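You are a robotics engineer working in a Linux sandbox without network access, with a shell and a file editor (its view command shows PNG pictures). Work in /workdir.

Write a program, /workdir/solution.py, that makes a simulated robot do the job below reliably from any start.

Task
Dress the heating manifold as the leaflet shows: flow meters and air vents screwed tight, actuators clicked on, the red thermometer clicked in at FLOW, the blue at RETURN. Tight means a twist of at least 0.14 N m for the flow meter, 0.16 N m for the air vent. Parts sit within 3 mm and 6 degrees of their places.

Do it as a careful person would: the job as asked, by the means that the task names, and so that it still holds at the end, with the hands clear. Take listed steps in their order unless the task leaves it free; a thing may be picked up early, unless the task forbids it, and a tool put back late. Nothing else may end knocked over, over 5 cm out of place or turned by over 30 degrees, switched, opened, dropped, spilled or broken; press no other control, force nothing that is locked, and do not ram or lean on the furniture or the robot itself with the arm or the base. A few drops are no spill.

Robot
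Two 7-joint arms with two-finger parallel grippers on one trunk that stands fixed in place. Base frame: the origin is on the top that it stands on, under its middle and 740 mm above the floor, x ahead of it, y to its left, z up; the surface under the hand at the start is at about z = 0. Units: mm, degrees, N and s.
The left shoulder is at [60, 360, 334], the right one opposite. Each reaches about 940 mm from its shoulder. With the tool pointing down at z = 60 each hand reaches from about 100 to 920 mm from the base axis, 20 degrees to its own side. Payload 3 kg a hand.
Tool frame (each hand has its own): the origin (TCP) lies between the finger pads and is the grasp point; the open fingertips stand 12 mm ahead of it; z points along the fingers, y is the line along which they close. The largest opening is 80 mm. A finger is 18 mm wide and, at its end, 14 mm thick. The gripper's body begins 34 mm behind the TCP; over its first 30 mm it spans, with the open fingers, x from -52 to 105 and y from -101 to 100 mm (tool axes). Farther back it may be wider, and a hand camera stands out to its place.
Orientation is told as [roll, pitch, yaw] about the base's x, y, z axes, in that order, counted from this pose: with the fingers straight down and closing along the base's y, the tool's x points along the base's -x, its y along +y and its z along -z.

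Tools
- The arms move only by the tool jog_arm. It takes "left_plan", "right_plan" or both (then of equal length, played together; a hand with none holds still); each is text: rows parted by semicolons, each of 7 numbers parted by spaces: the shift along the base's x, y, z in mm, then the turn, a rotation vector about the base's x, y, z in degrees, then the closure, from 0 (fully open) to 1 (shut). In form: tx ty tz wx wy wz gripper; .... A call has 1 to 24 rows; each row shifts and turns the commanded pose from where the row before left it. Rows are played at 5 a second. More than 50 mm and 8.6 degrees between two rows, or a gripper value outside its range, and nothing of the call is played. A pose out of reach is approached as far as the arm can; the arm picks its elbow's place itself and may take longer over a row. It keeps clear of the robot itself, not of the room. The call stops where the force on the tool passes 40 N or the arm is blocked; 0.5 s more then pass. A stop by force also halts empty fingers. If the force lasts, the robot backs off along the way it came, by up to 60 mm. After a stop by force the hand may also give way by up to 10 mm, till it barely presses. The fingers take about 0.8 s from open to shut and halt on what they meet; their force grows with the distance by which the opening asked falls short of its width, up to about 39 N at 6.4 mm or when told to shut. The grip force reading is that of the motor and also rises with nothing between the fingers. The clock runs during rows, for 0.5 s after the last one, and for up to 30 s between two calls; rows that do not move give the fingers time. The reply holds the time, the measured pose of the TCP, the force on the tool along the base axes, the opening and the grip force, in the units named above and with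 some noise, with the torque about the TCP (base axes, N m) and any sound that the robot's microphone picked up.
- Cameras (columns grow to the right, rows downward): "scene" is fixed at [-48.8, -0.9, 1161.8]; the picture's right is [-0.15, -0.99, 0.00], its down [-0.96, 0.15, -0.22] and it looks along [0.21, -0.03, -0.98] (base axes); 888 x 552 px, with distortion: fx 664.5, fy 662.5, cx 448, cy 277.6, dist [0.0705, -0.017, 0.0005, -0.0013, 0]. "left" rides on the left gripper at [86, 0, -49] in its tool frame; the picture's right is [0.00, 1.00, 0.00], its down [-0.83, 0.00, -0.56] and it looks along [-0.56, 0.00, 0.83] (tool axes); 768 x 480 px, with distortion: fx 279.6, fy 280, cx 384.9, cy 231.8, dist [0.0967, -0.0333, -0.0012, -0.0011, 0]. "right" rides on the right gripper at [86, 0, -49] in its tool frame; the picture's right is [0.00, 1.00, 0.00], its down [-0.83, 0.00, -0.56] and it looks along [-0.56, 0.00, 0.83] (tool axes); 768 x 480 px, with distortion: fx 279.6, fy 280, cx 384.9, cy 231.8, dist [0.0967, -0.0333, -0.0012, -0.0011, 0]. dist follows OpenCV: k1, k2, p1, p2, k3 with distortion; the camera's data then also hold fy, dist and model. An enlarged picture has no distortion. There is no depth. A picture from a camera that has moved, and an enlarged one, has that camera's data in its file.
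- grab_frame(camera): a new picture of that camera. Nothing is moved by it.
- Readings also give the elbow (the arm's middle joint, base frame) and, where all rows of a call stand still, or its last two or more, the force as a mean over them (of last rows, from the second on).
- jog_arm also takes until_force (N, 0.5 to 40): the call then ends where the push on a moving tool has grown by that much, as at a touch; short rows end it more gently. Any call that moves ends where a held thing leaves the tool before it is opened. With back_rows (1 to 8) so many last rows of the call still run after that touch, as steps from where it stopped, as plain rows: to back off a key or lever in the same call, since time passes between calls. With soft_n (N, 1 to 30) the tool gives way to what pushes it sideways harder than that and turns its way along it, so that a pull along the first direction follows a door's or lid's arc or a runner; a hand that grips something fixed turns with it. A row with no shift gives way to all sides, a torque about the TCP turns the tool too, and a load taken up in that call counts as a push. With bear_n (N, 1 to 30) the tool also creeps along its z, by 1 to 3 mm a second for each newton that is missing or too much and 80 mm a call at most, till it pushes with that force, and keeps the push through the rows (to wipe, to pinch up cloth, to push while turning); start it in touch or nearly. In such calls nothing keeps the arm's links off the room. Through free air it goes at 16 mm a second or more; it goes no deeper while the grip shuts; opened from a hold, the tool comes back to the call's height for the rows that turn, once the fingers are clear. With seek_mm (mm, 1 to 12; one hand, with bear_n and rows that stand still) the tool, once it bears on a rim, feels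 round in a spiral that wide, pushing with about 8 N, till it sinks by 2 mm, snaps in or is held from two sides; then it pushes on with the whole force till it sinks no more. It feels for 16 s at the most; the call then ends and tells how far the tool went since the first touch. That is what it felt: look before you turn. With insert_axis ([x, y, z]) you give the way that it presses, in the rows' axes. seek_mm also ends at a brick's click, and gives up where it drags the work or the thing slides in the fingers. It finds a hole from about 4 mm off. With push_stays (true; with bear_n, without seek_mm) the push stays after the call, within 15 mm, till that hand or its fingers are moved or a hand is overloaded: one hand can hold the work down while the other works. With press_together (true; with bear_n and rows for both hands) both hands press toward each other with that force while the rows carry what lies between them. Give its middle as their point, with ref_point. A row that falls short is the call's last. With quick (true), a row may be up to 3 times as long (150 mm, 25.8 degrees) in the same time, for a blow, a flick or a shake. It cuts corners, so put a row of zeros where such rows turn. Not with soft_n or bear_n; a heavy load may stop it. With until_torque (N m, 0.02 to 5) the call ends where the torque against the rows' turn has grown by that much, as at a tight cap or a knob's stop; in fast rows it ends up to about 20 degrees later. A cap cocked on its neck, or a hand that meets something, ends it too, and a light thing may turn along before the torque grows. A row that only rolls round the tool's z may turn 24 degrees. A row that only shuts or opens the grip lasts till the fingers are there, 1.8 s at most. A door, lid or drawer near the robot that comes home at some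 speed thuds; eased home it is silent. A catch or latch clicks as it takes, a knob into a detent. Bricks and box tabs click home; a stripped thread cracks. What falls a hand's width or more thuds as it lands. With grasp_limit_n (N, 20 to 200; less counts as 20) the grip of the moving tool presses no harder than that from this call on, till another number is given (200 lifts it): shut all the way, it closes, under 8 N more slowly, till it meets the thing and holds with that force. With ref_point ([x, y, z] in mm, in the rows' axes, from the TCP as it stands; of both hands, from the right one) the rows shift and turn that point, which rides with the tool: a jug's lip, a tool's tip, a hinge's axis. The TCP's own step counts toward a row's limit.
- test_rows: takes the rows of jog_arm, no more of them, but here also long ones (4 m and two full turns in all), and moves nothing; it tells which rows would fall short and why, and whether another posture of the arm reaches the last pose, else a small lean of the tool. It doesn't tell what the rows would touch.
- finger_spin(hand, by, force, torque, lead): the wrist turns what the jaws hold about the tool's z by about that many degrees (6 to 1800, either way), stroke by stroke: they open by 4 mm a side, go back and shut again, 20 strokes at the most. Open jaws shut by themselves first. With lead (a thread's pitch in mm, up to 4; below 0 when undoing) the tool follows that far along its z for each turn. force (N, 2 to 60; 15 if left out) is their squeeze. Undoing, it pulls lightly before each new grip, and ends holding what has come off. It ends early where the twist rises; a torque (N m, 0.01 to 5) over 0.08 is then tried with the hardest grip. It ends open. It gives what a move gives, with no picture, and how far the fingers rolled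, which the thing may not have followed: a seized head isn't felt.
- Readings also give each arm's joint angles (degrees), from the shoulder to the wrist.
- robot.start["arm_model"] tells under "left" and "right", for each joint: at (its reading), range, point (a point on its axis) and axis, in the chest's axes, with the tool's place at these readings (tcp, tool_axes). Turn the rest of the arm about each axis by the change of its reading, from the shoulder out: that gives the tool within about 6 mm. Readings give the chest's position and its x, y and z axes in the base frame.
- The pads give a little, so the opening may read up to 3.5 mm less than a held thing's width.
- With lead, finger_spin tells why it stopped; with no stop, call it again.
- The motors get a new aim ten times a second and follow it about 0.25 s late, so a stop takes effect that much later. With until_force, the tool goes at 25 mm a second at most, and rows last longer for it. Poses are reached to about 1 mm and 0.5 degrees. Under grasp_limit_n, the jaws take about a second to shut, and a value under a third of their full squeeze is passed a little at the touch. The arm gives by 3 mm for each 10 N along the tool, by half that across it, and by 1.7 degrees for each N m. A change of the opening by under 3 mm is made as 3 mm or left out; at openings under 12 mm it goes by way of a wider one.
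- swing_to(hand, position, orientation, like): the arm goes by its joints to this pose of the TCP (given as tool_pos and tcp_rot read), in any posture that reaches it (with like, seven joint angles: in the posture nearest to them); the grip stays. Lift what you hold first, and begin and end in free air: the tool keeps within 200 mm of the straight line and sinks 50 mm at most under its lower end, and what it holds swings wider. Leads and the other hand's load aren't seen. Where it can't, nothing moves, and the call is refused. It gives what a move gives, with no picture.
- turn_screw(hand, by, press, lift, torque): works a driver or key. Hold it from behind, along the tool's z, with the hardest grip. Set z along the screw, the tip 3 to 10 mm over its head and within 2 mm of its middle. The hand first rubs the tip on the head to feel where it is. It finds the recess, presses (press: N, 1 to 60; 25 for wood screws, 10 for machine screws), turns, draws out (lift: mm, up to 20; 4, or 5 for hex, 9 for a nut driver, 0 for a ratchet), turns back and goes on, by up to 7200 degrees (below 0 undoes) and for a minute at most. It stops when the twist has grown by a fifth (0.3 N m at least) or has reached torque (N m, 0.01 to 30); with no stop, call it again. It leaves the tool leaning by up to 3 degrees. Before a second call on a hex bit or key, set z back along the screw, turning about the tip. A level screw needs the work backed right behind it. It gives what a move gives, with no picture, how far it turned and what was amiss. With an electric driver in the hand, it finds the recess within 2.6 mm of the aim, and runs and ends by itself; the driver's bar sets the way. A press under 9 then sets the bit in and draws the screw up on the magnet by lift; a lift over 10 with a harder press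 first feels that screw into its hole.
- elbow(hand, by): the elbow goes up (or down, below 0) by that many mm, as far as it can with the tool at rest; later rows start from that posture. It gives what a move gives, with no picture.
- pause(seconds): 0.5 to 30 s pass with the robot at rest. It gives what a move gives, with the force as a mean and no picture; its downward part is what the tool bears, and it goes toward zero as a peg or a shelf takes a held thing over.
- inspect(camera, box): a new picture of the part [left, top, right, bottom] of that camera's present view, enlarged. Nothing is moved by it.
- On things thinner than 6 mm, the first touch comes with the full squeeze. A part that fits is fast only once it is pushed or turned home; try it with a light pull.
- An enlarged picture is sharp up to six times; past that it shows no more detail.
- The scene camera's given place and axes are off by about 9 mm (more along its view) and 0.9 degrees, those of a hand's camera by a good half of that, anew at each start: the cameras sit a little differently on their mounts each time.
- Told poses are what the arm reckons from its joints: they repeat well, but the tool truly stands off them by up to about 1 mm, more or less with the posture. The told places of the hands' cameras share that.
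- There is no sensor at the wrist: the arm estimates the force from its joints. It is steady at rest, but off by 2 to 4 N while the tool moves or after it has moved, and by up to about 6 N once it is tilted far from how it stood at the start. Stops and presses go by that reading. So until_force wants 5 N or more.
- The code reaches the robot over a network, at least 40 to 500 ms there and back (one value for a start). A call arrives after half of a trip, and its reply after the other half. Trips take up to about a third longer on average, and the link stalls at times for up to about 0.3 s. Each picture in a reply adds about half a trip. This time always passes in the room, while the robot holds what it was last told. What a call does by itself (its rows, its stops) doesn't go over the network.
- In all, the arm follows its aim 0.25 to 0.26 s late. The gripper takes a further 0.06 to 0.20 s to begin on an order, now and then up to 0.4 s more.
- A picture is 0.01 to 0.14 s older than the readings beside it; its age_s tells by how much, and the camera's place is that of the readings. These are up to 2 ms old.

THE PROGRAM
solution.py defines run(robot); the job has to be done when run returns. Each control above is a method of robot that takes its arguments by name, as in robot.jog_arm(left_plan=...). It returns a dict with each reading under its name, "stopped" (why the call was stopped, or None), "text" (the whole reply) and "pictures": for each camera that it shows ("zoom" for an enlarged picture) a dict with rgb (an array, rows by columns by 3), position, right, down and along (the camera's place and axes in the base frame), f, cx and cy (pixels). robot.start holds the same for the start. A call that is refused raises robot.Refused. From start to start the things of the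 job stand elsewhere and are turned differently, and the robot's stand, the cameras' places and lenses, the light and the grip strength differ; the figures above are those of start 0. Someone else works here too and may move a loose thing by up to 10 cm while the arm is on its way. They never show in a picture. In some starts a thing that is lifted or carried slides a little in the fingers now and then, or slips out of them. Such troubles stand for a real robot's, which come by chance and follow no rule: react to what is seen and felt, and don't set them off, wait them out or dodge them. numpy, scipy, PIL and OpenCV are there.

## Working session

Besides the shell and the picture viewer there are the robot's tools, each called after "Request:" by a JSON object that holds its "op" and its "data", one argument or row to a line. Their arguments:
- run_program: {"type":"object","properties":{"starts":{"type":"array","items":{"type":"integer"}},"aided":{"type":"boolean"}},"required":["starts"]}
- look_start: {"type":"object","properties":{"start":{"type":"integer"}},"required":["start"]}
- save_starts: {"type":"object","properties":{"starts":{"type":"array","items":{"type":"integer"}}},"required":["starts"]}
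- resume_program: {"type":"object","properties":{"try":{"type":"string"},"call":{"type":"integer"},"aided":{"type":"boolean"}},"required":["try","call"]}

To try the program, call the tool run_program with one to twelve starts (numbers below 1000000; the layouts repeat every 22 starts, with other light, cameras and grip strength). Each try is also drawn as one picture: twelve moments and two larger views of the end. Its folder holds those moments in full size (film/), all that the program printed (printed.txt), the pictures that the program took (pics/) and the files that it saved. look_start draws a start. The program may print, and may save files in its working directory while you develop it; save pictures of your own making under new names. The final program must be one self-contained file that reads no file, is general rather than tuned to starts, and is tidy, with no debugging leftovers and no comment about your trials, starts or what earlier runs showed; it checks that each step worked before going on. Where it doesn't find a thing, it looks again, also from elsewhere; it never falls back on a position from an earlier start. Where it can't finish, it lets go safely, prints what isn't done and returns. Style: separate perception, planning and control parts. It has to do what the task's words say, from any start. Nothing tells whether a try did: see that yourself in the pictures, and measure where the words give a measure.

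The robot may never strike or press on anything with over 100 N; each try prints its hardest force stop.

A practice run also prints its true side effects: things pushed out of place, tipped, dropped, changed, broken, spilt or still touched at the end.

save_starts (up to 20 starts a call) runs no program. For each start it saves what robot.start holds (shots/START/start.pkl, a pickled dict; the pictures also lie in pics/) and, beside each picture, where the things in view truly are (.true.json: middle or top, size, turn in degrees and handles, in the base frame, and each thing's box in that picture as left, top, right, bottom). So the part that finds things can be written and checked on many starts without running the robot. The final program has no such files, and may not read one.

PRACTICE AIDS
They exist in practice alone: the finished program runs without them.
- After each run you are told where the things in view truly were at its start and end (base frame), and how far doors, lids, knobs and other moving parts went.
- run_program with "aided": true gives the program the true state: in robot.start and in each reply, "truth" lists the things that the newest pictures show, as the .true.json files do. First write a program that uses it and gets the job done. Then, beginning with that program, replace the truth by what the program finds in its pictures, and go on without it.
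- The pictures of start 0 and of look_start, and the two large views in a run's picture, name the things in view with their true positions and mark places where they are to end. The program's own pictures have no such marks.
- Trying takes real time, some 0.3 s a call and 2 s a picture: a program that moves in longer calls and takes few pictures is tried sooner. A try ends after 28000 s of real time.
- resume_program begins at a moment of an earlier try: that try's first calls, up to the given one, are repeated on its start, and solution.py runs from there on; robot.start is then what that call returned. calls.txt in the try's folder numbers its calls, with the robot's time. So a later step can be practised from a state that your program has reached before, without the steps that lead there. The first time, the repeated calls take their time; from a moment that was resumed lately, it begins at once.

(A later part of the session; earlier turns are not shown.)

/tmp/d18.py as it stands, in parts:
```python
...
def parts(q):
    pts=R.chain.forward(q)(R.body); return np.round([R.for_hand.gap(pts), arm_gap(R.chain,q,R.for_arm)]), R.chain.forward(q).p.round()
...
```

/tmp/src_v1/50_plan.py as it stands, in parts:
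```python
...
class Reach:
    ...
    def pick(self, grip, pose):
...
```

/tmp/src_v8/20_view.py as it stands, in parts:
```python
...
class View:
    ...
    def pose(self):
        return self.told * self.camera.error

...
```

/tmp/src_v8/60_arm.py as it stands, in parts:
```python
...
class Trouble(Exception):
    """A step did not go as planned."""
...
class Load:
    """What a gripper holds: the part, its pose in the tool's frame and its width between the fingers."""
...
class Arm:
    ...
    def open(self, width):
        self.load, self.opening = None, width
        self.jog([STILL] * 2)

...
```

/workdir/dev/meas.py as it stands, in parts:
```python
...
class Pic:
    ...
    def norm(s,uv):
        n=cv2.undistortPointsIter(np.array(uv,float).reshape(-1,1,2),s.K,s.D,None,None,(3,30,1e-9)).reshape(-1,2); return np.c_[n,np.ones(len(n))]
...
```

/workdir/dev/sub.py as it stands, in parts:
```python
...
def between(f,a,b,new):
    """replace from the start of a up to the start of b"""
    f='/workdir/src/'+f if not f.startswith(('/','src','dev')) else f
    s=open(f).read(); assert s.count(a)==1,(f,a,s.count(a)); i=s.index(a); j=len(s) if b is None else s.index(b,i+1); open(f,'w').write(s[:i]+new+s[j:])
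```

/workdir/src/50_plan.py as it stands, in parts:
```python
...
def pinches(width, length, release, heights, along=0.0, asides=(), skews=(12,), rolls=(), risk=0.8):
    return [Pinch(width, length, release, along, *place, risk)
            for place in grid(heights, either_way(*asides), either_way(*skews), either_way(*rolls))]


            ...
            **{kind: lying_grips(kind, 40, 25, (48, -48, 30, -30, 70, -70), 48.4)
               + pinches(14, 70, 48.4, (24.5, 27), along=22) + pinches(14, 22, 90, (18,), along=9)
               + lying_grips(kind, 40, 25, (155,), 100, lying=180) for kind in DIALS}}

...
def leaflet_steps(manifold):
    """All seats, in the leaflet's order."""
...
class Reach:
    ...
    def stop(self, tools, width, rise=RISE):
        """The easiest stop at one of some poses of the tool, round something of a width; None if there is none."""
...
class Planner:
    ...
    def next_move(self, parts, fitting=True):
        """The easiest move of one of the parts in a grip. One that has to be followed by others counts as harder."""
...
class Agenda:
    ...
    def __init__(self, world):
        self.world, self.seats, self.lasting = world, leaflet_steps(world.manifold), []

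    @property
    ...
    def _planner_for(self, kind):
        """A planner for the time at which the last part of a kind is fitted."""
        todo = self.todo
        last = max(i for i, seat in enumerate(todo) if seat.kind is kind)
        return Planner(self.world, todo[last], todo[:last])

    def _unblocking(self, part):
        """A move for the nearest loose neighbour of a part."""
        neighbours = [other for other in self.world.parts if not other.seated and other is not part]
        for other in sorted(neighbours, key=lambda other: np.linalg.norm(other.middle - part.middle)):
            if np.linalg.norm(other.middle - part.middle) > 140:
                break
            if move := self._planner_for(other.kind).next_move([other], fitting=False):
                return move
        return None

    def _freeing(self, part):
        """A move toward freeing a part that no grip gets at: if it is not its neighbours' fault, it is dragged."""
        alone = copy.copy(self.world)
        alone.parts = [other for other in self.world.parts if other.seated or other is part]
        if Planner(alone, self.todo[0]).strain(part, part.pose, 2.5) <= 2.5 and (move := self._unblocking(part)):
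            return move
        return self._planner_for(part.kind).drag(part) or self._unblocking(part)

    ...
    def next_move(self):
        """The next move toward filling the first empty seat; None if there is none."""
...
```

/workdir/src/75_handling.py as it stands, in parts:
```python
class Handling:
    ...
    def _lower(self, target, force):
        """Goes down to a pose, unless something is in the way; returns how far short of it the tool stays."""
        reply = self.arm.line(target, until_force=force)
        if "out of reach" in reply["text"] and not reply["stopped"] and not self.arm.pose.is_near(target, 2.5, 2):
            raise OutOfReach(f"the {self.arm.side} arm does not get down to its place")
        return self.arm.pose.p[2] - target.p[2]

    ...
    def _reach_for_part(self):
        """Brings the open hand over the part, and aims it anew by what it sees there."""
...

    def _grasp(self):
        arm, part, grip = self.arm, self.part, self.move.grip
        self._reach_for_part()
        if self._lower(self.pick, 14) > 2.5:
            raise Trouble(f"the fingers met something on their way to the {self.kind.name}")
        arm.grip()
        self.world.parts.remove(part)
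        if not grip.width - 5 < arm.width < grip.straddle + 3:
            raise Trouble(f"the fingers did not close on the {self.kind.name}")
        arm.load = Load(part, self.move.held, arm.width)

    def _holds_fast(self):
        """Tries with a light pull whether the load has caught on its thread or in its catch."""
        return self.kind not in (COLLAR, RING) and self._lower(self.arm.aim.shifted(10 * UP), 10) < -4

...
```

```bash
cd /workdir && export OMP_NUM_THREADS=1 OPENBLAS_NUM_THREADS=1 && python3 - <<'E'
import sys; sys.path.insert(0,'dev'); from sub import *
sub('src/50_plan.py','''               + pinches(14, 70, 48.4, (24.5, 27), along=22) + pinches(14, 22, 90, (18,), along=9)
''','''               + pinches(14, 70, 48.4, (24.5,), along=22) + pinches(14, 70, 48.4, (27,), along=22, risk=1.4)
               + pinches(14, 22, 90, (18,), along=9)
''')
between('src/75_handling.py','    def _grasp(self):','    def _holds_fast','''    def _close_on_part(self):
        arm, grip = self.arm, self.move.grip
        if self._lower(self.pick, 14) > 2.5:
            raise Trouble(f"the fingers met something on their way to the {self.kind.name}")
        arm.grip()
        if not grip.width - 5 < arm.width < grip.straddle + 3:
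            self.world.parts.remove(self.part)
            raise Trouble(f"the fingers did not close on the {self.kind.name}")

    def _grasp(self):
        """Takes the part. One that has pushed the hand up as it turned between the fingers is taken anew, and deeper."""
        arm = self.arm
        self._reach_for_part()
        self._close_on_part()
        if arm.pose.p[2] > self.pick.p[2] + 2.5:
            arm.open(min(arm.width + 6, self.stop.opening))
            self._close_on_part()
        self.world.parts.remove(self.part)
        arm.load = Load(self.part, self.move.held, arm.width)

''')
between('src/50_plan.py','    def _unblocking(self, part):','    def _freeing','''    def _unblocking(self, part):
        """A move for a loose neighbour of a part: the nearest of those that have been cleared away least often."""
        apart = {other: np.linalg.norm(other.middle - part.middle)
                 for other in self.world.parts if not other.seated and other is not part}
        for other in sorted(apart, key=lambda other: (self.cleared.count(other), apart[other])):
            if apart[other] < 200 and (move := self._planner_for(other.kind).next_move([other], fitting=False)):
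                self.cleared.append(other)
                return move
        return None

''')
sub('src/50_plan.py','''        self.world, self.seats, self.lasting = world, leaflet_steps(world.manifold), []
''','''        self.world, self.seats = world, leaflet_steps(world.manifold)
        self.lasting, self.cleared = [], []
''')
E
dev/mk.sh dev/log.py dev/t_job.py; cat dev/t_job.py; cat dev/log.py | head -80; echo '{"start":93,"state":"055_start93/state0678.pkl","call":678}' > dev/resume.json
```

```text
import traceback
_carry=Job._carry_out
def carry(self,mv):
    save_state(self.crew,self.agenda.seats); g=mv.grip
    log('MOVE',mv.seat.name if mv.seat else mv.part.kind.name+(' ^' if mv.goal.axis[2]>.8 else ' ~'),mv.side,f'h{g.height:g} t{g.tilt:g} s{g.skew:g} r{g.roll:g}' if isinstance(g,Grip) else 'hook' if isinstance(g,Hook) else f'pinch{g.above}',mv.part.middle,f'tilt {angle_between(mv.part.pose.axis,UP):.0f}','->',mv.part.kind.middle(mv.goal),f'cost {mv.pick.cost:.1f} {mv.put.cost:.1f} cpu {time.process_time():.0f}')
    _carry(self,mv)
Job._carry_out=carry
_T=Trouble.__init__
def _ti(self,*a): _T(self,*a); log('TROUBLE',*a)
Trouble.__init__=_ti
_rc=Crew._recount
def rc(self,*a,**k):
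    old=list(self.world.parts); _rc(self,*a,**k)
    d=lambda p:(p.kind.name,p.middle.round().tolist(),round(angle_between(p.pose.axis,UP)))
    log('RECOUNT gone',[d(p) for p in old if p not in self.world.parts],'new',[d(p) for p in self.world.parts if p not in old] if old else len(self.world.parts),'missing',[k.name for k in self.world.missing()],f'cpu {time.process_time():.0f}')
Crew._recount=rc
if os.path.exists('/workdir/dev/hook.py'): exec(open('/workdir/dev/hook.py').read())
def run(robot):
    c,seats=resumed(robot); job=Job(robot)
    try:
        if c is None: job.work()
        else:
            job.crew,job.world=c,c.world; job.agenda=Agenda(c.world); job.agenda.seats=seats
            while job.agenda.todo: job._fill(job.agenda.todo[0])
    except Trouble as t: print('Giving up',t); log(traceback.format_exc())
    try: job.let_go(); job.withdraw()
    except Trouble as t: print('withdraw',t)
    job.report(); print('calls',NC[0],'t',job.crew.link.readings['time'],'cpu',round(time.process_time()))

# ---------------- development only ----------------
import pickle,time,os,json
np.set_printoptions(precision=1,suppress=True,linewidth=200)
LOG=open('log.txt','w'); NC=[0]; STATE={}
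def log(*a): print(f'[{NC[0]}]',*a,file=LOG,flush=True)
_call=Link.__call__
def spy(self,name,**k):
    NC[0]+=1
    try: r=_call(self,name,**k)
    except Trouble as e:
        NC[0]-=1; log('REFUSED',name,k.get('hand'),k.get('position'),k.get('like'),'from',self.readings.get(str(k.get('hand'))+'_joint angles')); raise
    if r.get('truth'): STATE['truth']=r['truth']
    opts={a:b for a,b in k.items() if a not in('left_plan','right_plan','position','orientation','like','hand','camera','box','insert_axis')}
    if 'time' in r:
        sd=k.get('hand') or ('left' if 'left_plan' in k else 'right')
        notes=[l for l in r['text'].split('\n') if l.strip() and not l.startswith(('left_','right_','time','chest','truth','stops so far','head pan')) and 'joints allow' not in l]
        if opts or r.get('stopped') or notes or 1: log('*' if opts or notes else ' ',name,sd[0],opts or '','t=%.0f'%r['time'],np.array(r[sd+'_tool_pos']),'F',np.array(r[sd+'_wrist_force']),'w',r[sd+'_grip_width'],'q7',r[sd+'_joint angles'][6],'T',r[sd+'_torque'][2],' | '.join(notes)[:400])
    return r
Link.__call__=spy
def wrap(name,fmt):
    f=globals()[name]
    def g(*a,**k):
        r=f(*a,**k); log(' ',name,fmt(a,r)); STATE.setdefault('seen',[]).append((NC[0],name,a,r)); dump_seen(name,a,r); return r
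    globals()[name]=g
def dump_seen(name,a,r):
    v=a[0][0] if isinstance(a[0],list) else a[0]; shape=a[1]; P=r[0] if isinstance(r,tuple) else a[2].shifted(r)
    im=(255*(v.rgb/255.)**.8).astype('u1').copy(); px,seen=v.look(shape.edges(P,v.pose.p,1.5)[0])
    for u in px[seen]: cv2.circle(im,(int(u[0]*16),int(u[1]*16)),22,(0,255,0),-1,cv2.LINE_AA,4)
    cv2.imwrite(f'o{NC[0]:04d}_{name[7:]}.jpg',im[::-1,::-1,::-1]); STATE['seen'].clear()
wrap('locate_resting',lambda a,r:f'{a[1].name} d={a[1].middle(r[0])-a[1].middle(a[2])} ang={angle_between(r[0].axis,a[2].axis):.1f} s={r[1]:.2f}')
wrap('locate_held',lambda a,r:f'd={(a[1].middle(r[0])-a[1].middle(a[2]))@a[3].R} ang={turn_vector(turn_onto(a[2].axis,r[0].axis))@a[3].R} s={r[1]:.2f}')
wrap('locate_guide',lambda a,r:f'd={r}')
wrap('locate_fitted',lambda a,r:f'{a[1].name} d={r[0].p-a[2].p} ang={angle_between(r[0].axis,UP):.1f} s={r[1]:.2f}')
KN={k.name:k for k in KINDS}
def save_state(c,seats=()):
    w=c.world; P=lambda p:(p.p,p.R)
    pickle.dump(dict(manifold=P(w.manifold.pose),leaflet=P(w.leaflet),parts=[(p.kind.name,*P(p.pose)) for p in w.parts],seated=[p.seated for p in w.parts],perched=[p.perched for p in w.parts],
      seats=[w.parts.index(s.part) if s.part in w.parts else None for s in seats],
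      cams={h:(a.camera.error.p,a.camera.error.R,a.camera.table,*P(a.manifold.pose)) for h,a in c.arms.items()}),open('world.pkl' if not os.path.exists('world.pkl') else f'state{NC[0]:04d}.pkl','wb'))
def resumed(robot):
    """a crew in the state named in dev/resume.json"""
    if 'arm_model' in robot.start and robot.start['time']==0: return None,None
    R=json.load(open('/workdir/dev/resume.json')); s0=pickle.load(open(f"/workdir/shots/{R['start']%22}/start.pkl",'rb')); D=pickle.load(open('/workdir/runs/'+R['state'],'rb'))
    for k in ('arm_model','chest position','chest axes'): robot.start.setdefault(k,s0[k])
    robot.start['pictures']=s0['pictures'] if 'left' not in robot.start.get('pictures',{}) else robot.start['pictures']; NC[0]=R['call']
    c=Crew(robot); w=c.world; w.manifold=Manifold(Pose(*D['manifold'])); w.leaflet=Pose(*D['leaflet']); w.surveyed=True
    w.parts=[Part(KN[n],Pose(p,Q),s) for (n,p,Q),s in zip(D['parts'],D.get('seated',[False]*30))]
    for h,a in c.arms.items():
        e=D['cams'][h]; a.camera.error=Pose(*e[:2]); a.camera.table=e[2]; a.manifold=Manifold(Pose(*e[3:]))
    for p,x in zip(w.parts,D.get('perched',[])): p.perched=x
    seats=leaflet_steps(w.manifold)
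    for s,i in zip(seats,D.get('seats',[])): s.part=None if i is None else w.parts[i]
    return c,seats
def truth_near(name,p):
    L=[t for t in STATE.get('truth',[]) if name in t['name']]
    return min(L,key=lambda t:np.linalg.norm(np.array(t['centre'][:2])-p[:2])) if L else None
_om=outline_match
def outline_match(*a):
    r=_om(*a); log('CALIB',round(r,2),a[0][0].camera.error.p); return r
```

Request:
{"op": "resume_program", "data": {
  "try": "runs/055_start93",
  "call": 678
}}

```text
start 93: the program ran to its end; ended at 2251 s after 350 calls; force stops 0; side effects: none; picture: runs/057_start93/film.png
truly, at the start (base frame, mm): locking collar middle [77.0, 241.0, 8.0], turned 19.0 degrees; adapter ring middle [190.0, -63.0, 6.0], turned 35.0 degrees; locking collar middle [214.0, 336.0, 8.0], turned -160.0 degrees; adapter ring middle [213.0, -248.0, 6.0], turned 145.0 degrees; locking collar middle [561.0, 159.0, 8.0], turned -147.0 degrees; adapter ring middle [454.0, -497.0, 6.0], turned 129.0 degrees; locking collar middle [174.0, 107.0, 8.0], turned 153.0 degrees; flow meter middle [365.0, 119.0, 11.0], turned -28.0 degrees; valve actuator middle [236.0, -361.0, 21.0], turned 171.0 degrees; flow meter middle [363.0, 265.0, 11.0], turned 68.0 degrees; valve actuator middle [328.0, -356.0, 21.0], turned -165.0 degrees; flow meter middle [336.0, 192.0, 28.0], turned -56.0 degrees; valve actuator middle [411.0, -312.0, 27.0], turned -90.0 degrees; flow meter middle [548.0, 230.0, 11.0], turned 148.0 degrees; valve actuator middle [333.0, -519.0, 21.0], turned 109.0 degrees; air vent middle [487.0, -130.0, 27.0], turned -85.0 degrees
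truly, at the end (base frame, mm): locking collar middle [375.0, -165.0, 74.0], turned 9.0 degrees; locking collar middle [375.0, -65.0, 74.0], turned 79.0 degrees; locking collar middle [375.0, -116.0, 74.0], turned 111.0 degrees; locking collar middle [374.0, -15.0, 74.0], turned -88.0 degrees; flow meter middle [375.0, -115.0, 94.0], turned -22.0 degrees; valve actuator middle [285.0, -65.0, 93.0], turned -49.0 degrees; flow meter middle [375.0, -65.0, 94.0], turned 10.0 degrees; valve actuator middle [285.0, -115.0, 93.0], turned -27.0 degrees; flow meter middle [375.0, -15.0, 94.0], turned -62.0 degrees; valve actuator middle [285.0, -15.0, 93.0], turned 157.0 degrees; flow meter middle [375.0, -165.0, 94.0], turned -78.0 degrees; valve actuator middle [285.0, -165.0, 93.0], turned 33.0 degrees; air vent middle [375.0, -230.0, 93.0], turned 161.0 degrees; red thermometer middle [375.0, 54.0, 84.0], turned -156.0 degrees; air vent middle [285.0, -230.0, 93.0], turned 142.0 degrees; blue thermometer middle [285.0, 54.0, 84.0], turned -108.0 degrees
The manifold is dressed.
calls 1028 t 2251.0 cpu 42
```

```bash
cd /workdir && dev/L 057_start93 678 720 200 | cut -c1-190 | head -60
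```

```text
[678] MOVE red thermometer ~ left pinch24.5 [454.9 -72.5  13. ] tilt 47 -> [480.  250.   13.6] cost 0.9 0.3 cpu 2
[679]   jog_arm l  t=1635 [ 375.8 -164.9  190.7] F [-0.2 -0.8 -1.5] w 77.5 q7 -59.7 T 0.28 
[680]   swing_to l  t=1638 [454.9 -94.4 102.7] F [-1.  -2.1  0.5] w 77.5 q7 -129.9 T 0.06 
[681]   jog_arm l  t=1639 [455.  -94.4 102.6] F [-1.2 -2.   0.7] w 77.5 q7 -129.7 T 0.05 
[682]   locate_resting red thermometer d=[-0.4 -0.5 -0.3] ang=0.9 s=0.83
[683]   jog_arm l  t=1640 [455.3 -94.4  94.2] F [ 0.1 -0.6 -0.7] w 77.5 q7 -130.2 T 0.07 
[684] * jog_arm l {'until_force': 14} t=1644 [455.  -94.6  37.6] F [-1.1 -0.1  1.5] w 77.5 q7 -129.6 T 0.36 
[685] * jog_arm l {'grasp_limit_n': 200} t=1645 [456.3 -97.4  43.5] F [-0.9 -2.   9.6] w 15.1 q7 -130.2 T 0.08 
[686]   jog_arm l  t=1647 [456.8 -98.4  47.2] F [-1.5  0.  -1.5] w 21.0 q7 -130.2 T 0.14 
[687] * jog_arm l {'until_force': 14} t=1649 [454.2 -93.4  34.8] F [-0.9 -0.8  0.2] w 18.7 q7 -129.2 T 0.3 stopped in row 2 (left hand): the force on the tool changed by as much as was asked
[688] * jog_arm l {'grasp_limit_n': 200} t=1650 [454.5 -94.2  36.4] F [-0.6 -1.   2. ] w 13.3 q7 -129.2 T 0.08 
[689] * jog_arm l {'until_force': 22} t=1654 [454.5 -93.5 103.2] F [-1.2 -0.8 -3.1] w 13.3 q7 -129.0 T 0.05 
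[690]   swing_to l  t=1656 [512.9 205.7 192. ] F [-0.5 -1.3  0.1] w 13.3 q7 -83.8 T 0.16 
[691]   swing_to l  t=1657 [502.1 250.1 199.6] F [ 0.5 -2.2 -1.2] w 13.3 q7 -75.8 T 0.1 
[692]   swing_to l  t=1658 [501.9 249.9 103.4] F [-0.7 -0.8  1.3] w 13.3 q7 -76.2 T 0.31 
[693]   jog_arm l  t=1659 [501.9 249.9 103.2] F [-0.6 -0.9  1.3] w 13.3 q7 -76.2 T 0.32 
[694]   jog_arm l  t=1660 [502.  250.   63.5] F [-1.4 -1.2 -0.2] w 13.3 q7 -76.0 T 0.34 
[695] * jog_arm l {'until_force': 12} t=1662 [502.4 249.9  37.2] F [ 0.1 -1.   1.1] w 13.3 q7 -75.8 T 0.14 
[696]   jog_arm l  t=1664 [502.3 249.9  37. ] F [ 0.1 -1.   1.4] w 77.8 q7 -75.8 T 0.14 
[697]   jog_arm l  t=1666 [501.7 249.9 102.4] F [ 0.5 -1.4 -1.3] w 77.8 q7 -75.9 T 0.08 
[698]   locate_resting red thermometer d=[ 6.6  5.6 -0.2] ang=1.8 s=0.12
[698]   locate_resting red thermometer d=[0.2 5.4 0. ] ang=1.3 s=0.71
[698] MOVE red thermometer at FLOW left h25 t60 s0 r0 [493.3 247.6  20. ] tilt 90 -> [374.5  54.1  84.1] cost 0.2 0.3 cpu 4
[699]   jog_arm l  t=1669 [501.8 249.9 103.4] F [-0.2 -1.8 -1.8] w 53.8 q7 -75.9 T -0.02 
[700]   swing_to l  t=1671 [506.  251.2  87.1] F [-0.9 -1.2  0.8] w 53.8 q7 -137.6 T 0.18 
[701]   swing_to l  t=1673 [503.7 247.   87.7] F [-0.4 -1.  -1.3] w 53.8 q7 -172.7 T -0.08 
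[702]   jog_arm l  t=1674 [503.5 247.   87.6] F [-0.5 -0.9 -1.4] w 53.8 q7 -172.5 T -0.09 
[703]   locate_resting red thermometer d=[-0.2  3.6  0. ] ang=0.7 s=0.66
[704]   jog_arm l  t=1676 [503.4 251.2  79.7] F [-1.2 -1.5  0.7] w 53.8 q7 -172.7 T 0.08 
[705] * jog_arm l {'until_force': 14} t=1679 [503.2 251.1  22.8] F [-1.  -0.3  0.1] w 53.8 q7 -172.9 T 0.12 
[706] * jog_arm l {'grasp_limit_n': 200} t=1681 [503.2 251.1  22.7] F [-1.2 -0.4  0.4] w 38.8 q7 -172.9 T 0.12 
[707] * jog_arm l {'until_force': 22} t=1684 [503.3 251.3  88. ] F [-1.  -1.2 -1. ] w 38.8 q7 -172.2 T -0.05 
[708]   swing_to l  t=1688 [425.2 133.6 122.9] F [-1.7  1.  -1.7] w 38.8 q7 -52.9 T 0.02 
[709]   swing_to l  t=1691 [376.4  55.  160.2] F [-1.4  1.7 -1.8] w 38.8 q7 27.5 T 0.19 
[710]   jog_arm l  t=1692 [376.5  55.5 160.4] F [-1.3  2.2 -2.8] w 38.8 q7 27.5 T 0.21 
[711]   locate_held d=[ 2.   0.5 -0.2] ang=[0.  0.4 0.1] s=0.99
[712]   locate_guide d=[0. 0. 0.]
[713] * jog_arm l {'until_force': 16} t=1695 [377.1  55.3 116.9] F [-2.4 -0.4  1.1] w 38.8 q7 24.6 T 0.5 
[714]   jog_arm l  t=1696 [377.1  55.3 117. ] F [-2.4 -0.5  1.1] w 38.8 q7 24.6 T 0.46 
[715] * jog_arm l {'bear_n': 8} t=1700 [377.3  55.1 101.7] F [-2.2  0.   2.6] w 38.8 q7 23.5 T 0.24 
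[716] * jog_arm l {'bear_n': 16, 'soft_n': 4} t=1702 [377.3  55.   95.4] F [-4.1  0.   7.3] w 38.8 q7 23.0 T 0.23 
[717] * jog_arm l {'bear_n': 24, 'soft_n': 4} t=1705 [377.3  55.   93.9] F [-5.   1.9 25.7] w 38.8 q7 22.6 T 0.28 heard: snap
[718]   jog_arm l  t=1706 [377.2  55.1  93.8] F [-2.1 -0.3  1.4] w 53.8 q7 22.6 T 0.29 
[719]   jog_arm l  t=1708 [376.4  55.7 153.7] F [-0.5  0.6 -1.5] w 53.8 q7 27.5 T -0.07 
[720]   locate_fitted red thermometer d=[ 0.  -0.   0.9] ang=0.4 s=0.98
[720] MOVE blue thermometer at RETURN left h28 t0 s0 r0 [464.4  32.7  22. ] tilt 0 -> [284.5  54.1  84.1] cost 0.6 0.1 cpu 5
```

Request:
{"op": "run_program", "data": {
  "starts": [114,66,69,72,73]
}}

```text
start 114: the program ran to its end; ended at 2291 s after 1007 calls; force stops 0; side effects: none; picture: runs/058_start114/film.png
truly, at the start (base frame, mm): locking collar middle [161.0, 6.0, 8.0], turned 3.0 degrees; adapter ring middle [231.0, -421.0, 6.0], turned -19.0 degrees; locking collar middle [336.0, 186.0, 8.0], turned 21.0 degrees; adapter ring middle [463.0, -316.0, 6.0], turned -49.0 degrees; locking collar middle [307.0, 307.0, 8.0], turned -20.0 degrees; adapter ring middle [567.0, -500.0, 6.0], turned -11.0 degrees; locking collar middle [165.0, -123.0, 8.0], turned -40.0 degrees; adapter ring middle [181.0, -340.0, 6.0], turned -76.0 degrees; flow meter middle [361.0, 110.0, 28.0], turned -102.0 degrees; valve actuator middle [325.0, -392.0, 21.0], turned 142.0 degrees; flow meter middle [135.0, 120.0, 11.0], turned -8.0 degrees; valve actuator middle [290.0, -547.0, 21.0], turned 30.0 degrees; flow meter middle [498.0, 76.0, 28.0], turned -121.0 degrees; valve actuator middle [418.0, -389.0, 21.0], turned -150.0 degrees; flow meter middle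 [262.0, 145.0, 11.0], turned -121.0 degrees; valve actuator middle [431.0, -516.0, 21.0], turned -72.0 degrees
truly, at the end (base frame, mm): locking collar middle [375.0, -214.0, 74.0], turned 31.0 degrees; locking collar middle [375.0, -115.0, 74.0], turned 39.0 degrees; adapter ring middle [285.0, -215.0, 72.0], turned -80.0 degrees; locking collar middle [375.0, -65.0, 74.0], turned -61.0 degrees; adapter ring middle [285.0, -65.0, 72.0], turned 42.0 degrees; locking collar middle [375.0, -165.0, 74.0], turned 130.0 degrees; flow meter middle [375.0, -115.0, 94.0], turned -102.0 degrees; valve actuator middle [285.0, -165.0, 93.0], turned -49.0 degrees; flow meter middle [375.0, -165.0, 94.0], turned -162.0 degrees; valve actuator middle [285.0, -115.0, 93.0], turned 73.0 degrees; flow meter middle [375.0, -65.0, 94.0], turned 173.0 degrees; valve actuator middle [285.0, -215.0, 93.0], turned -16.0 degrees; flow meter middle [375.0, -215.0, 94.0], turned -10.0 degrees; valve actuator middle [285.0, -65.0, 93.0], turned 76.0 degrees; air vent middle [375.0, -280.0, 93.0], turned 47.0 degrees; red thermometer middle [375.0, 4.0, 84.0], turned 158.0 degrees
Trying again: the air vent slipped out of the fingers.
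Trying again: the air vent slipped out of the fingers.
The manifold is dressed.
calls 1004 t 2291.3 cpu 187

start 66: the program ran to its end; ended at 2268 s after 1011 calls; force stops 0; side effects: none; picture: runs/058_start66/film.png
truly, at the start (base frame, mm): adapter ring middle [254.0, -422.0, 6.0], turned 124.0 degrees; locking collar middle [213.0, 142.0, 8.0], turned -172.0 degrees; adapter ring middle [585.0, -314.0, 6.0], turned 143.0 degrees; adapter ring middle [294.0, -322.0, 6.0], turned -150.0 degrees; flow meter middle [353.0, 126.0, 11.0], turned 136.0 degrees; valve actuator middle [368.0, -325.0, 27.0], turned -66.0 degrees; flow meter middle [213.0, 209.0, 11.0], turned -69.0 degrees; valve actuator middle [377.0, -410.0, 21.0], turned -35.0 degrees; flow meter middle [454.0, 182.0, 11.0], turned 139.0 degrees; valve actuator middle [478.0, -328.0, 21.0], turned -125.0 degrees; flow meter middle [328.0, 299.0, 11.0], turned -170.0 degrees; valve actuator middle [515.0, -504.0, 21.0], turned -98.0 degrees; air vent middle [490.0, -189.0, 27.0], turned -89.0 degrees; red thermometer middle [465.0, -43.0, 22.0], turned -90.0 degrees; air vent middle [464.0, -263.0, 16.0], turned 71.0 degrees; blue thermometer middle [465.0, 33.0, 22.0], turned -90.0 degrees
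truly, at the end (base frame, mm): locking collar middle [375.0, -115.0, 74.0], turned -138.0 degrees; adapter ring middle [285.0, -165.0, 72.0], turned 10.0 degrees; locking collar middle [374.0, -165.0, 74.0], turned -76.0 degrees; adapter ring middle [285.0, -15.0, 72.0], turned -138.0 degrees; locking collar middle [375.0, -65.0, 74.0], turned 65.0 degrees; locking collar middle [375.0, -15.0, 74.0], turned -151.0 degrees; adapter ring middle [285.0, -65.0, 72.0], turned -151.0 degrees; flow meter middle [375.0, -165.0, 94.0], turned -93.0 degrees; valve actuator middle [285.0, -15.0, 93.0], turned 30.0 degrees; flow meter middle [375.0, -115.0, 94.0], turned -103.0 degrees; valve actuator middle [285.0, -65.0, 93.0], turned 87.0 degrees; flow meter middle [375.0, -65.0, 94.0], turned -39.0 degrees; valve actuator middle [285.0, -115.0, 93.0], turned -56.0 degrees; flow meter middle [375.0, -15.0, 94.0], turned -127.0 degrees; valve actuator middle [285.0, -165.0, 93.0], turned 44.0 degrees; air vent middle [375.0, -230.0, 93.0], turned 118.0 degrees
Trying again: the actuator is not where it was expected.
The manifold is dressed.
calls 1011 t 2268.1 cpu 175

start 69: the program ran to its end; ended at 2278 s after 937 calls; force stops 0; side effects: none; picture: runs/058_start69/film.png
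truly, at the start (base frame, mm): locking collar middle [289.0, 329.0, 8.0], turned -180.0 degrees; adapter ring middle [210.0, 62.0, 6.0], turned 77.0 degrees; locking collar middle [394.0, 364.0, 8.0], turned -179.0 degrees; locking collar middle [198.0, 137.0, 8.0], turned -4.0 degrees; adapter ring middle [549.0, -263.0, 6.0], turned 72.0 degrees; locking collar middle [476.0, 386.0, 8.0], turned 14.0 degrees; flow meter middle [351.0, 287.0, 28.0], turned -122.0 degrees; valve actuator middle [361.0, -185.0, 27.0], turned -114.0 degrees; flow meter middle [231.0, 361.0, 11.0], turned -114.0 degrees; valve actuator middle [329.0, -353.0, 21.0], turned 56.0 degrees; flow meter middle [447.0, 312.0, 28.0], turned -55.0 degrees; valve actuator middle [449.0, -216.0, 21.0], turned -90.0 degrees; flow meter middle [286.0, 379.0, 28.0], turned -85.0 degrees; valve actuator middle [442.0, -301.0, 21.0], turned 44.0 degrees; air vent middle [474.0, 0.0, 16.0], turned 45.0 degrees; red thermometer middle [465.0, 107.0, 22.0], turned -90.0 degrees
truly, at the end (base frame, mm): locking collar middle [375.0, 35.0, 74.0], turned 108.0 degrees; locking collar middle [375.0, 85.0, 74.0], turned 169.0 degrees; locking collar middle [375.0, -15.0, 74.0], turned 24.0 degrees; locking collar middle [375.0, 135.0, 74.0], turned -105.0 degrees; flow meter middle [375.0, 135.0, 94.0], turned 172.0 degrees; valve actuator middle [285.0, 135.0, 93.0], turned -156.0 degrees; flow meter middle [375.0, -15.0, 94.0], turned 136.0 degrees; valve actuator middle [285.0, 35.0, 93.0], turned 150.0 degrees; flow meter middle [375.0, 85.0, 94.0], turned -175.0 degrees; valve actuator middle [285.0, -15.0, 93.0], turned 32.0 degrees; flow meter middle [375.0, 35.0, 94.0], turned -157.0 degrees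; valve actuator middle [285.0, 85.0, 93.0], turned 112.0 degrees; air vent middle [285.0, -80.0, 93.0], turned -106.0 degrees; red thermometer middle [375.0, 204.0, 84.0], turned 138.0 degrees; air vent middle [375.0, -80.0, 93.0], turned -63.0 degrees; blue thermometer middle [285.0, 204.0, 84.0], turned -67.0 degrees
Trying again: the actuator is not where it was expected.
The manifold is dressed.
calls 934 t 2278.1 cpu 148

start 72: the program ran to its end; ended at 2454 s after 1173 calls; force stops 0; side effects: none; picture: runs/058_start72/film.png
truly, at the start (base frame, mm): locking collar middle [272.0, 183.0, 8.0], turned -132.0 degrees; adapter ring middle [218.0, -198.0, 6.0], turned 80.0 degrees; locking collar middle [129.0, -29.0, 8.0], turned -137.0 degrees; adapter ring middle [485.0, -348.0, 6.0], turned 91.0 degrees; locking collar middle [141.0, -169.0, 8.0], turned 72.0 degrees; adapter ring middle [361.0, -531.0, 6.0], turned 59.0 degrees; adapter ring middle [193.0, -414.0, 6.0], turned -143.0 degrees; flow meter middle [399.0, 84.0, 28.0], turned -106.0 degrees; valve actuator middle [386.0, -430.0, 27.0], turned -90.0 degrees; flow meter middle [254.0, 107.0, 11.0], turned 4.0 degrees; valve actuator middle [446.0, -449.0, 21.0], turned -33.0 degrees; flow meter middle [347.0, 114.0, 11.0], turned -81.0 degrees; valve actuator middle [584.0, -403.0, 21.0], turned -144.0 degrees; flow meter middle [445.0, 206.0, 11.0], turned -112.0 degrees; valve actuator middle [538.0, -506.0, 21.0], turned -79.0 degrees; air vent middle [470.0, -147.0, 16.0], turned -123.0 degrees
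truly, at the end (base frame, mm): locking collar middle [375.0, -65.0, 74.0], turned -145.0 degrees; adapter ring middle [285.0, -216.0, 72.0], turned -142.0 degrees; locking collar middle [374.0, -166.0, 74.0], turned 142.0 degrees; locking collar middle [375.0, -215.0, 74.0], turned -88.0 degrees; locking collar middle [376.0, -115.0, 74.0], turned 19.0 degrees; flow meter middle [375.0, -65.0, 94.0], turned -124.0 degrees; valve actuator middle [285.0, -65.0, 93.0], turned -62.0 degrees; flow meter middle [375.0, -215.0, 94.0], turned -101.0 degrees; valve actuator middle [285.0, -165.0, 93.0], turned 13.0 degrees; flow meter middle [375.0, -165.0, 94.0], turned -96.0 degrees; valve actuator middle [333.0, 151.0, 27.0], turned 40.0 degrees; flow meter middle [375.0, -115.0, 94.0], turned 39.0 degrees; valve actuator middle [285.0, -115.0, 93.0], turned 62.0 degrees; air vent middle [285.0, -280.0, 93.0], turned 171.0 degrees; red thermometer middle [375.0, 4.0, 84.0], turned 158.0 degrees; air vent middle [375.0, -280.0, 93.0], turned 115.0 degrees
Trying again: the air vent is not where it was expected.
Trying again: the actuator is not where it was expected.
Trying again: the actuator is not where it was expected.
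Giving up there is no actuator that the arms can get at
Not done: actuator 4.
calls 1173 t 2453.9 cpu 261

start 73: the program ran to its end; ended at 2599 s after 1048 calls; force stops 0; side effects: none; picture: runs/058_start73/film.png
truly, at the start (base frame, mm): locking collar middle [111.0, -20.0, 8.0], turned -2.0 degrees; adapter ring middle [397.0, -527.0, 6.0], turned -14.0 degrees; adapter ring middle [570.0, -397.0, 6.0], turned 49.0 degrees; locking collar middle [177.0, -46.0, 8.0], turned -136.0 degrees; adapter ring middle [198.0, -422.0, 6.0], turned -176.0 degrees; locking collar middle [481.0, 143.0, 8.0], turned 55.0 degrees; adapter ring middle [494.0, -469.0, 6.0], turned 10.0 degrees; flow meter middle [298.0, 106.0, 11.0], turned -93.0 degrees; valve actuator middle [322.0, -412.0, 27.0], turned -94.0 degrees; flow meter middle [244.0, 100.0, 11.0], turned -100.0 degrees; valve actuator middle [220.0, -351.0, 21.0], turned 0.0 degrees; flow meter middle [481.0, 45.0, 28.0], turned -73.0 degrees; valve actuator middle [403.0, -395.0, 27.0], turned -68.0 degrees; flow meter middle [359.0, 206.0, 11.0], turned 15.0 degrees; valve actuator middle [433.0, -458.0, 27.0], turned -90.0 degrees; air vent middle [451.0, -183.0, 16.0], turned 142.0 degrees
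truly, at the end (base frame, mm): locking collar middle [375.0, -216.0, 74.0], turned -54.0 degrees; adapter ring middle [285.0, -65.0, 72.0], turned 75.0 degrees; locking collar middle [375.0, -115.0, 74.0], turned -46.0 degrees; adapter ring middle [285.0, -165.0, 72.0], turned 169.0 degrees; locking collar middle [375.0, -165.0, 74.0], turned -118.0 degrees; adapter ring middle [286.0, -215.0, 72.0], turned 95.0 degrees; locking collar middle [375.0, -64.0, 74.0], turned 12.0 degrees; adapter ring middle [285.0, -115.0, 72.0], turned 151.0 degrees; flow meter middle [375.0, -215.0, 94.0], turned -88.0 degrees; valve actuator middle [285.0, -215.0, 93.0], turned -70.0 degrees; flow meter middle [375.0, -165.0, 94.0], turned 37.0 degrees; valve actuator middle [285.0, -65.0, 93.0], turned 28.0 degrees; flow meter middle [375.0, -65.0, 94.0], turned -103.0 degrees; valve actuator middle [285.0, -165.0, 93.0], turned 26.0 degrees; flow meter middle [375.0, -115.0, 94.0], turned -146.0 degrees; valve actuator middle [285.0, -115.0, 93.0], turned -88.0 degrees
The manifold is dressed.
calls 1047 t 2598.8 cpu 215
```

```bash
cd /workdir && grep -nE "MOVE|TROUBLE|RECOUNT|CALIB" runs/058_start72/log.txt | grep -v "refused" | cut -c1-230 | tail -48
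```

```text
32:[50] CALIB 0.87 [-2.4  1.6  1.1]
33:[50] RECOUNT gone [] new 20 missing [] cpu 84
34:[50] MOVE air vent ~ left h6 t90 s0 r12 [ 471.  -146.7   16. ] tilt 90 -> [530. 350.  16.] cost 1.6 0.2 cpu 89
56:[71] MOVE flow meter 1 left h44 t0 s0 r0 [399.7  84.8  28. ] tilt 0 -> [375.7 -65.1  94.5] cost 0.1 0.1 cpu 90
100:[118] MOVE flow meter ^ right h42 t72 s0 r0 [445.7 206.2  11. ] tilt 97 -> [480. 200.  28.] cost 0.2 0.4 cpu 92
123:[140] MOVE flow meter 2 left h44 t0 s0 r0 [480.4 200.4  28. ] tilt 0 -> [ 375.7 -115.1   94.5] cost 0.1 0.0 cpu 93
170:[190] MOVE flow meter ~ left h11 t-90 s0 r0 [347.5 114.9  11. ] tilt 97 -> [480. 200.  11.] cost 0.2 0.1 cpu 96
188:[207] MOVE flow meter ^ left h42 t72 s0 r0 [481.7 203.2  11. ] tilt 97 -> [480. 200.  28.] cost 0.2 0.5 cpu 97
207:[225] MOVE flow meter 3 left h44 t0 s0 r0 [479.6 199.8  28. ] tilt 0 -> [ 375.7 -165.1   94.5] cost 0.1 0.0 cpu 98
254:[275] MOVE flow meter ~ right h11 t90 s-20 r0 [254.1 106.3  11. ] tilt 97 -> [180. 150.  11.] cost 0.2 0.6 cpu 101
273:[293] MOVE flow meter ^ left h42 t67 s0 r0 [175.1 146.8  11. ] tilt 97 -> [480. 500.  28.] cost 0.3 0.3 cpu 102
298:[317] MOVE flow meter 4 left h44 t0 s0 r0 [480.3 499.9  28. ] tilt 0 -> [ 375.8 -215.1   94.5] cost 0.0 0.0 cpu 103
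346:[368] MOVE air vent at FLOW left h37 t0 s0 r0 [ 481.7 -269.5   27. ] tilt 0 -> [ 375.9 -280.1   93.5] cost 0.2 0.0 cpu 105
390:[415] MOVE air vent ^ left h34 t70 s0 r0 [533.7 351.1  16. ] tilt 90 -> [480. 350.  27.] cost 0.2 0.3 cpu 107
411:[435] MOVE air vent at RETURN left h37 t0 s0 r0 [480.2 349.9  27. ] tilt 0 -> [ 285.9 -280.2   93.5] cost 0.1 0.2 cpu 108
420:[443] TROUBLE the air vent is not where it was expected
425:[449] RECOUNT gone [] new [('air vent', [512.0, 410.0, 27.0], 0)] missing [] cpu 109
426:[449] MOVE air vent at RETURN left h37 t0 s0 r0 [512.5 409.7  27. ] tilt 0 -> [ 285.9 -280.2   93.5] cost 0.1 0.2 cpu 110
473:[499] MOVE locking collar 1 right h20 t0 s0 r0 [272.  183.3   8. ] tilt 0 -> [375.7 -65.1  79.5] cost 0.1 0.5 cpu 112
496:[521] MOVE locking collar 2 right h20 t0 s0 r0 [331.9 244.3   8. ] tilt 0 -> [ 375.7 -115.1   79.5] cost 0.1 0.5 cpu 114
517:[541] MOVE locking collar 3 right h20 t0 s0 r0 [128.8 -28.8   8. ] tilt 0 -> [ 375.7 -165.1   79.5] cost 0.8 0.5 cpu 116
538:[561] MOVE locking collar 4 left h20 t0 s0 r0 [ 140.9 -169.5    8. ] tilt 0 -> [ 375.8 -215.1   79.5] cost 2.3 0.4 cpu 118
571:[593] MOVE red thermometer at FLOW right h28 t0 s0 r0 [466.1 -92.7  22. ] tilt 0 -> [375.6   3.9  84.1] cost 0.6 0.1 cpu 120
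595:[616] MOVE blue thermometer at RETURN left h28 t0 s0 r0 [466.  -16.4  22. ] tilt 0 -> [285.6   3.8  84.1] cost 0.6 0.1 cpu 122
619:[639] MOVE adapter ring 1 right h14 t0 s0 r0 [ 485.5 -348.9    5.5] tilt 0 -> [285.7 -65.2  72. ] cost 0.1 0.5 cpu 123
643:[662] MOVE adapter ring 2 right h14 t0 s0 r0 [ 362.  -532.7    5.5] tilt 0 -> [ 285.7 -115.2   72. ] cost 0.1 1.3 cpu 125
668:[686] MOVE adapter ring ^ right h16.3 t55 s0 r0 [ 194.2 -415.7    5.5] tilt 0 -> [380.  200.    5.5] cost 0.1 0.3 cpu 131
693:[710] MOVE adapter ring 3 left h14 t0 s0 r0 [380.3 200.3   5.5] tilt 0 -> [ 285.7 -165.2   72. ] cost 0.1 0.6 cpu 132
719:[735] MOVE adapter ring ^ left h9.5 t15 s0 r0 [ 218.6 -197.9    5.5] tilt 0 -> [480.  250.    5.5] cost 0.7 0.1 cpu 135
741:[756] MOVE adapter ring 4 left h14 t0 s0 r0 [480.4 250.7   5.5] tilt 0 -> [ 285.8 -215.2   72. ] cost 0.1 0.7 cpu 136
762:[776] MOVE actuator 1 right h38 t0 s0 r0 [ 387.1 -431.1   26.5] tilt 0 -> [285.7 -65.2  93. ] cost 0.5 0.1 cpu 138
790:[803] MOVE actuator ^ right h35 t70 s0 r0 [ 538.9 -506.4   20.5] tilt 90 -> [ 330.  -550.    26.5] cost 0.4 0.4 cpu 140
813:[825] MOVE actuator 2 right h38 t0 s0 r0 [ 330.  -550.3   26.5] tilt 0 -> [ 285.7 -115.2   93. ] cost 0.7 0.6 cpu 141
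841:[852] MOVE actuator ^ right h35 t70 s0 r0 [ 446.8 -449.9   20.5] tilt 90 -> [330.  150.   26.5] cost 0.4 0.3 cpu 149
866:[876] MOVE actuator 3 left h38 t0 s0 r0 [329.6 149.8  26.5] tilt 0 -> [ 285.7 -165.2   93. ] cost 0.3 0.0 cpu 151
894:[903] MOVE actuator ~ right pinch-6.0 [ 588.4 -405.    20.5] tilt 90 -> [ 480.  -500.    20.5] cost 0.2 0.3 cpu 163
914:[922] MOVE actuator ^ right h35 t70 s0 r0 [ 481.7 -506.7   20.5] tilt 90 -> [330.  150.   26.5] cost 0.4 0.3 cpu 172
937:[943] MOVE actuator ~ right h16 t150 s0 r0 [332.8 150.   26.5] tilt 180 -> [230.  200.   22.1] cost 0.2 0.2 cpu 177
944:[949] TROUBLE the actuator is not where it was expected
950:[956] RECOUNT gone [] new [('actuator', [333.0, 150.0, 26.0], 180)] missing [] cpu 179
951:[956] MOVE actuator ~ right h16 t150 s0 r0 [332.8 150.1  26.5] tilt 180 -> [230.  200.   22.1] cost 0.2 0.2 cpu 182
956:[960] TROUBLE the actuator is not where it was expected
962:[967] RECOUNT gone [] new [] missing ['actuator'] cpu 183
995:[1019] RECOUNT gone [] new [] missing ['actuator'] cpu 201
1027:[1070] RECOUNT gone [] new [] missing ['actuator'] cpu 221
1058:[1120] RECOUNT gone [] new [] missing ['actuator'] cpu 243
1090:[1171] RECOUNT gone [] new [] missing ['actuator'] cpu 260
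1091:[1171] TROUBLE there is no actuator that the arms can get at
```

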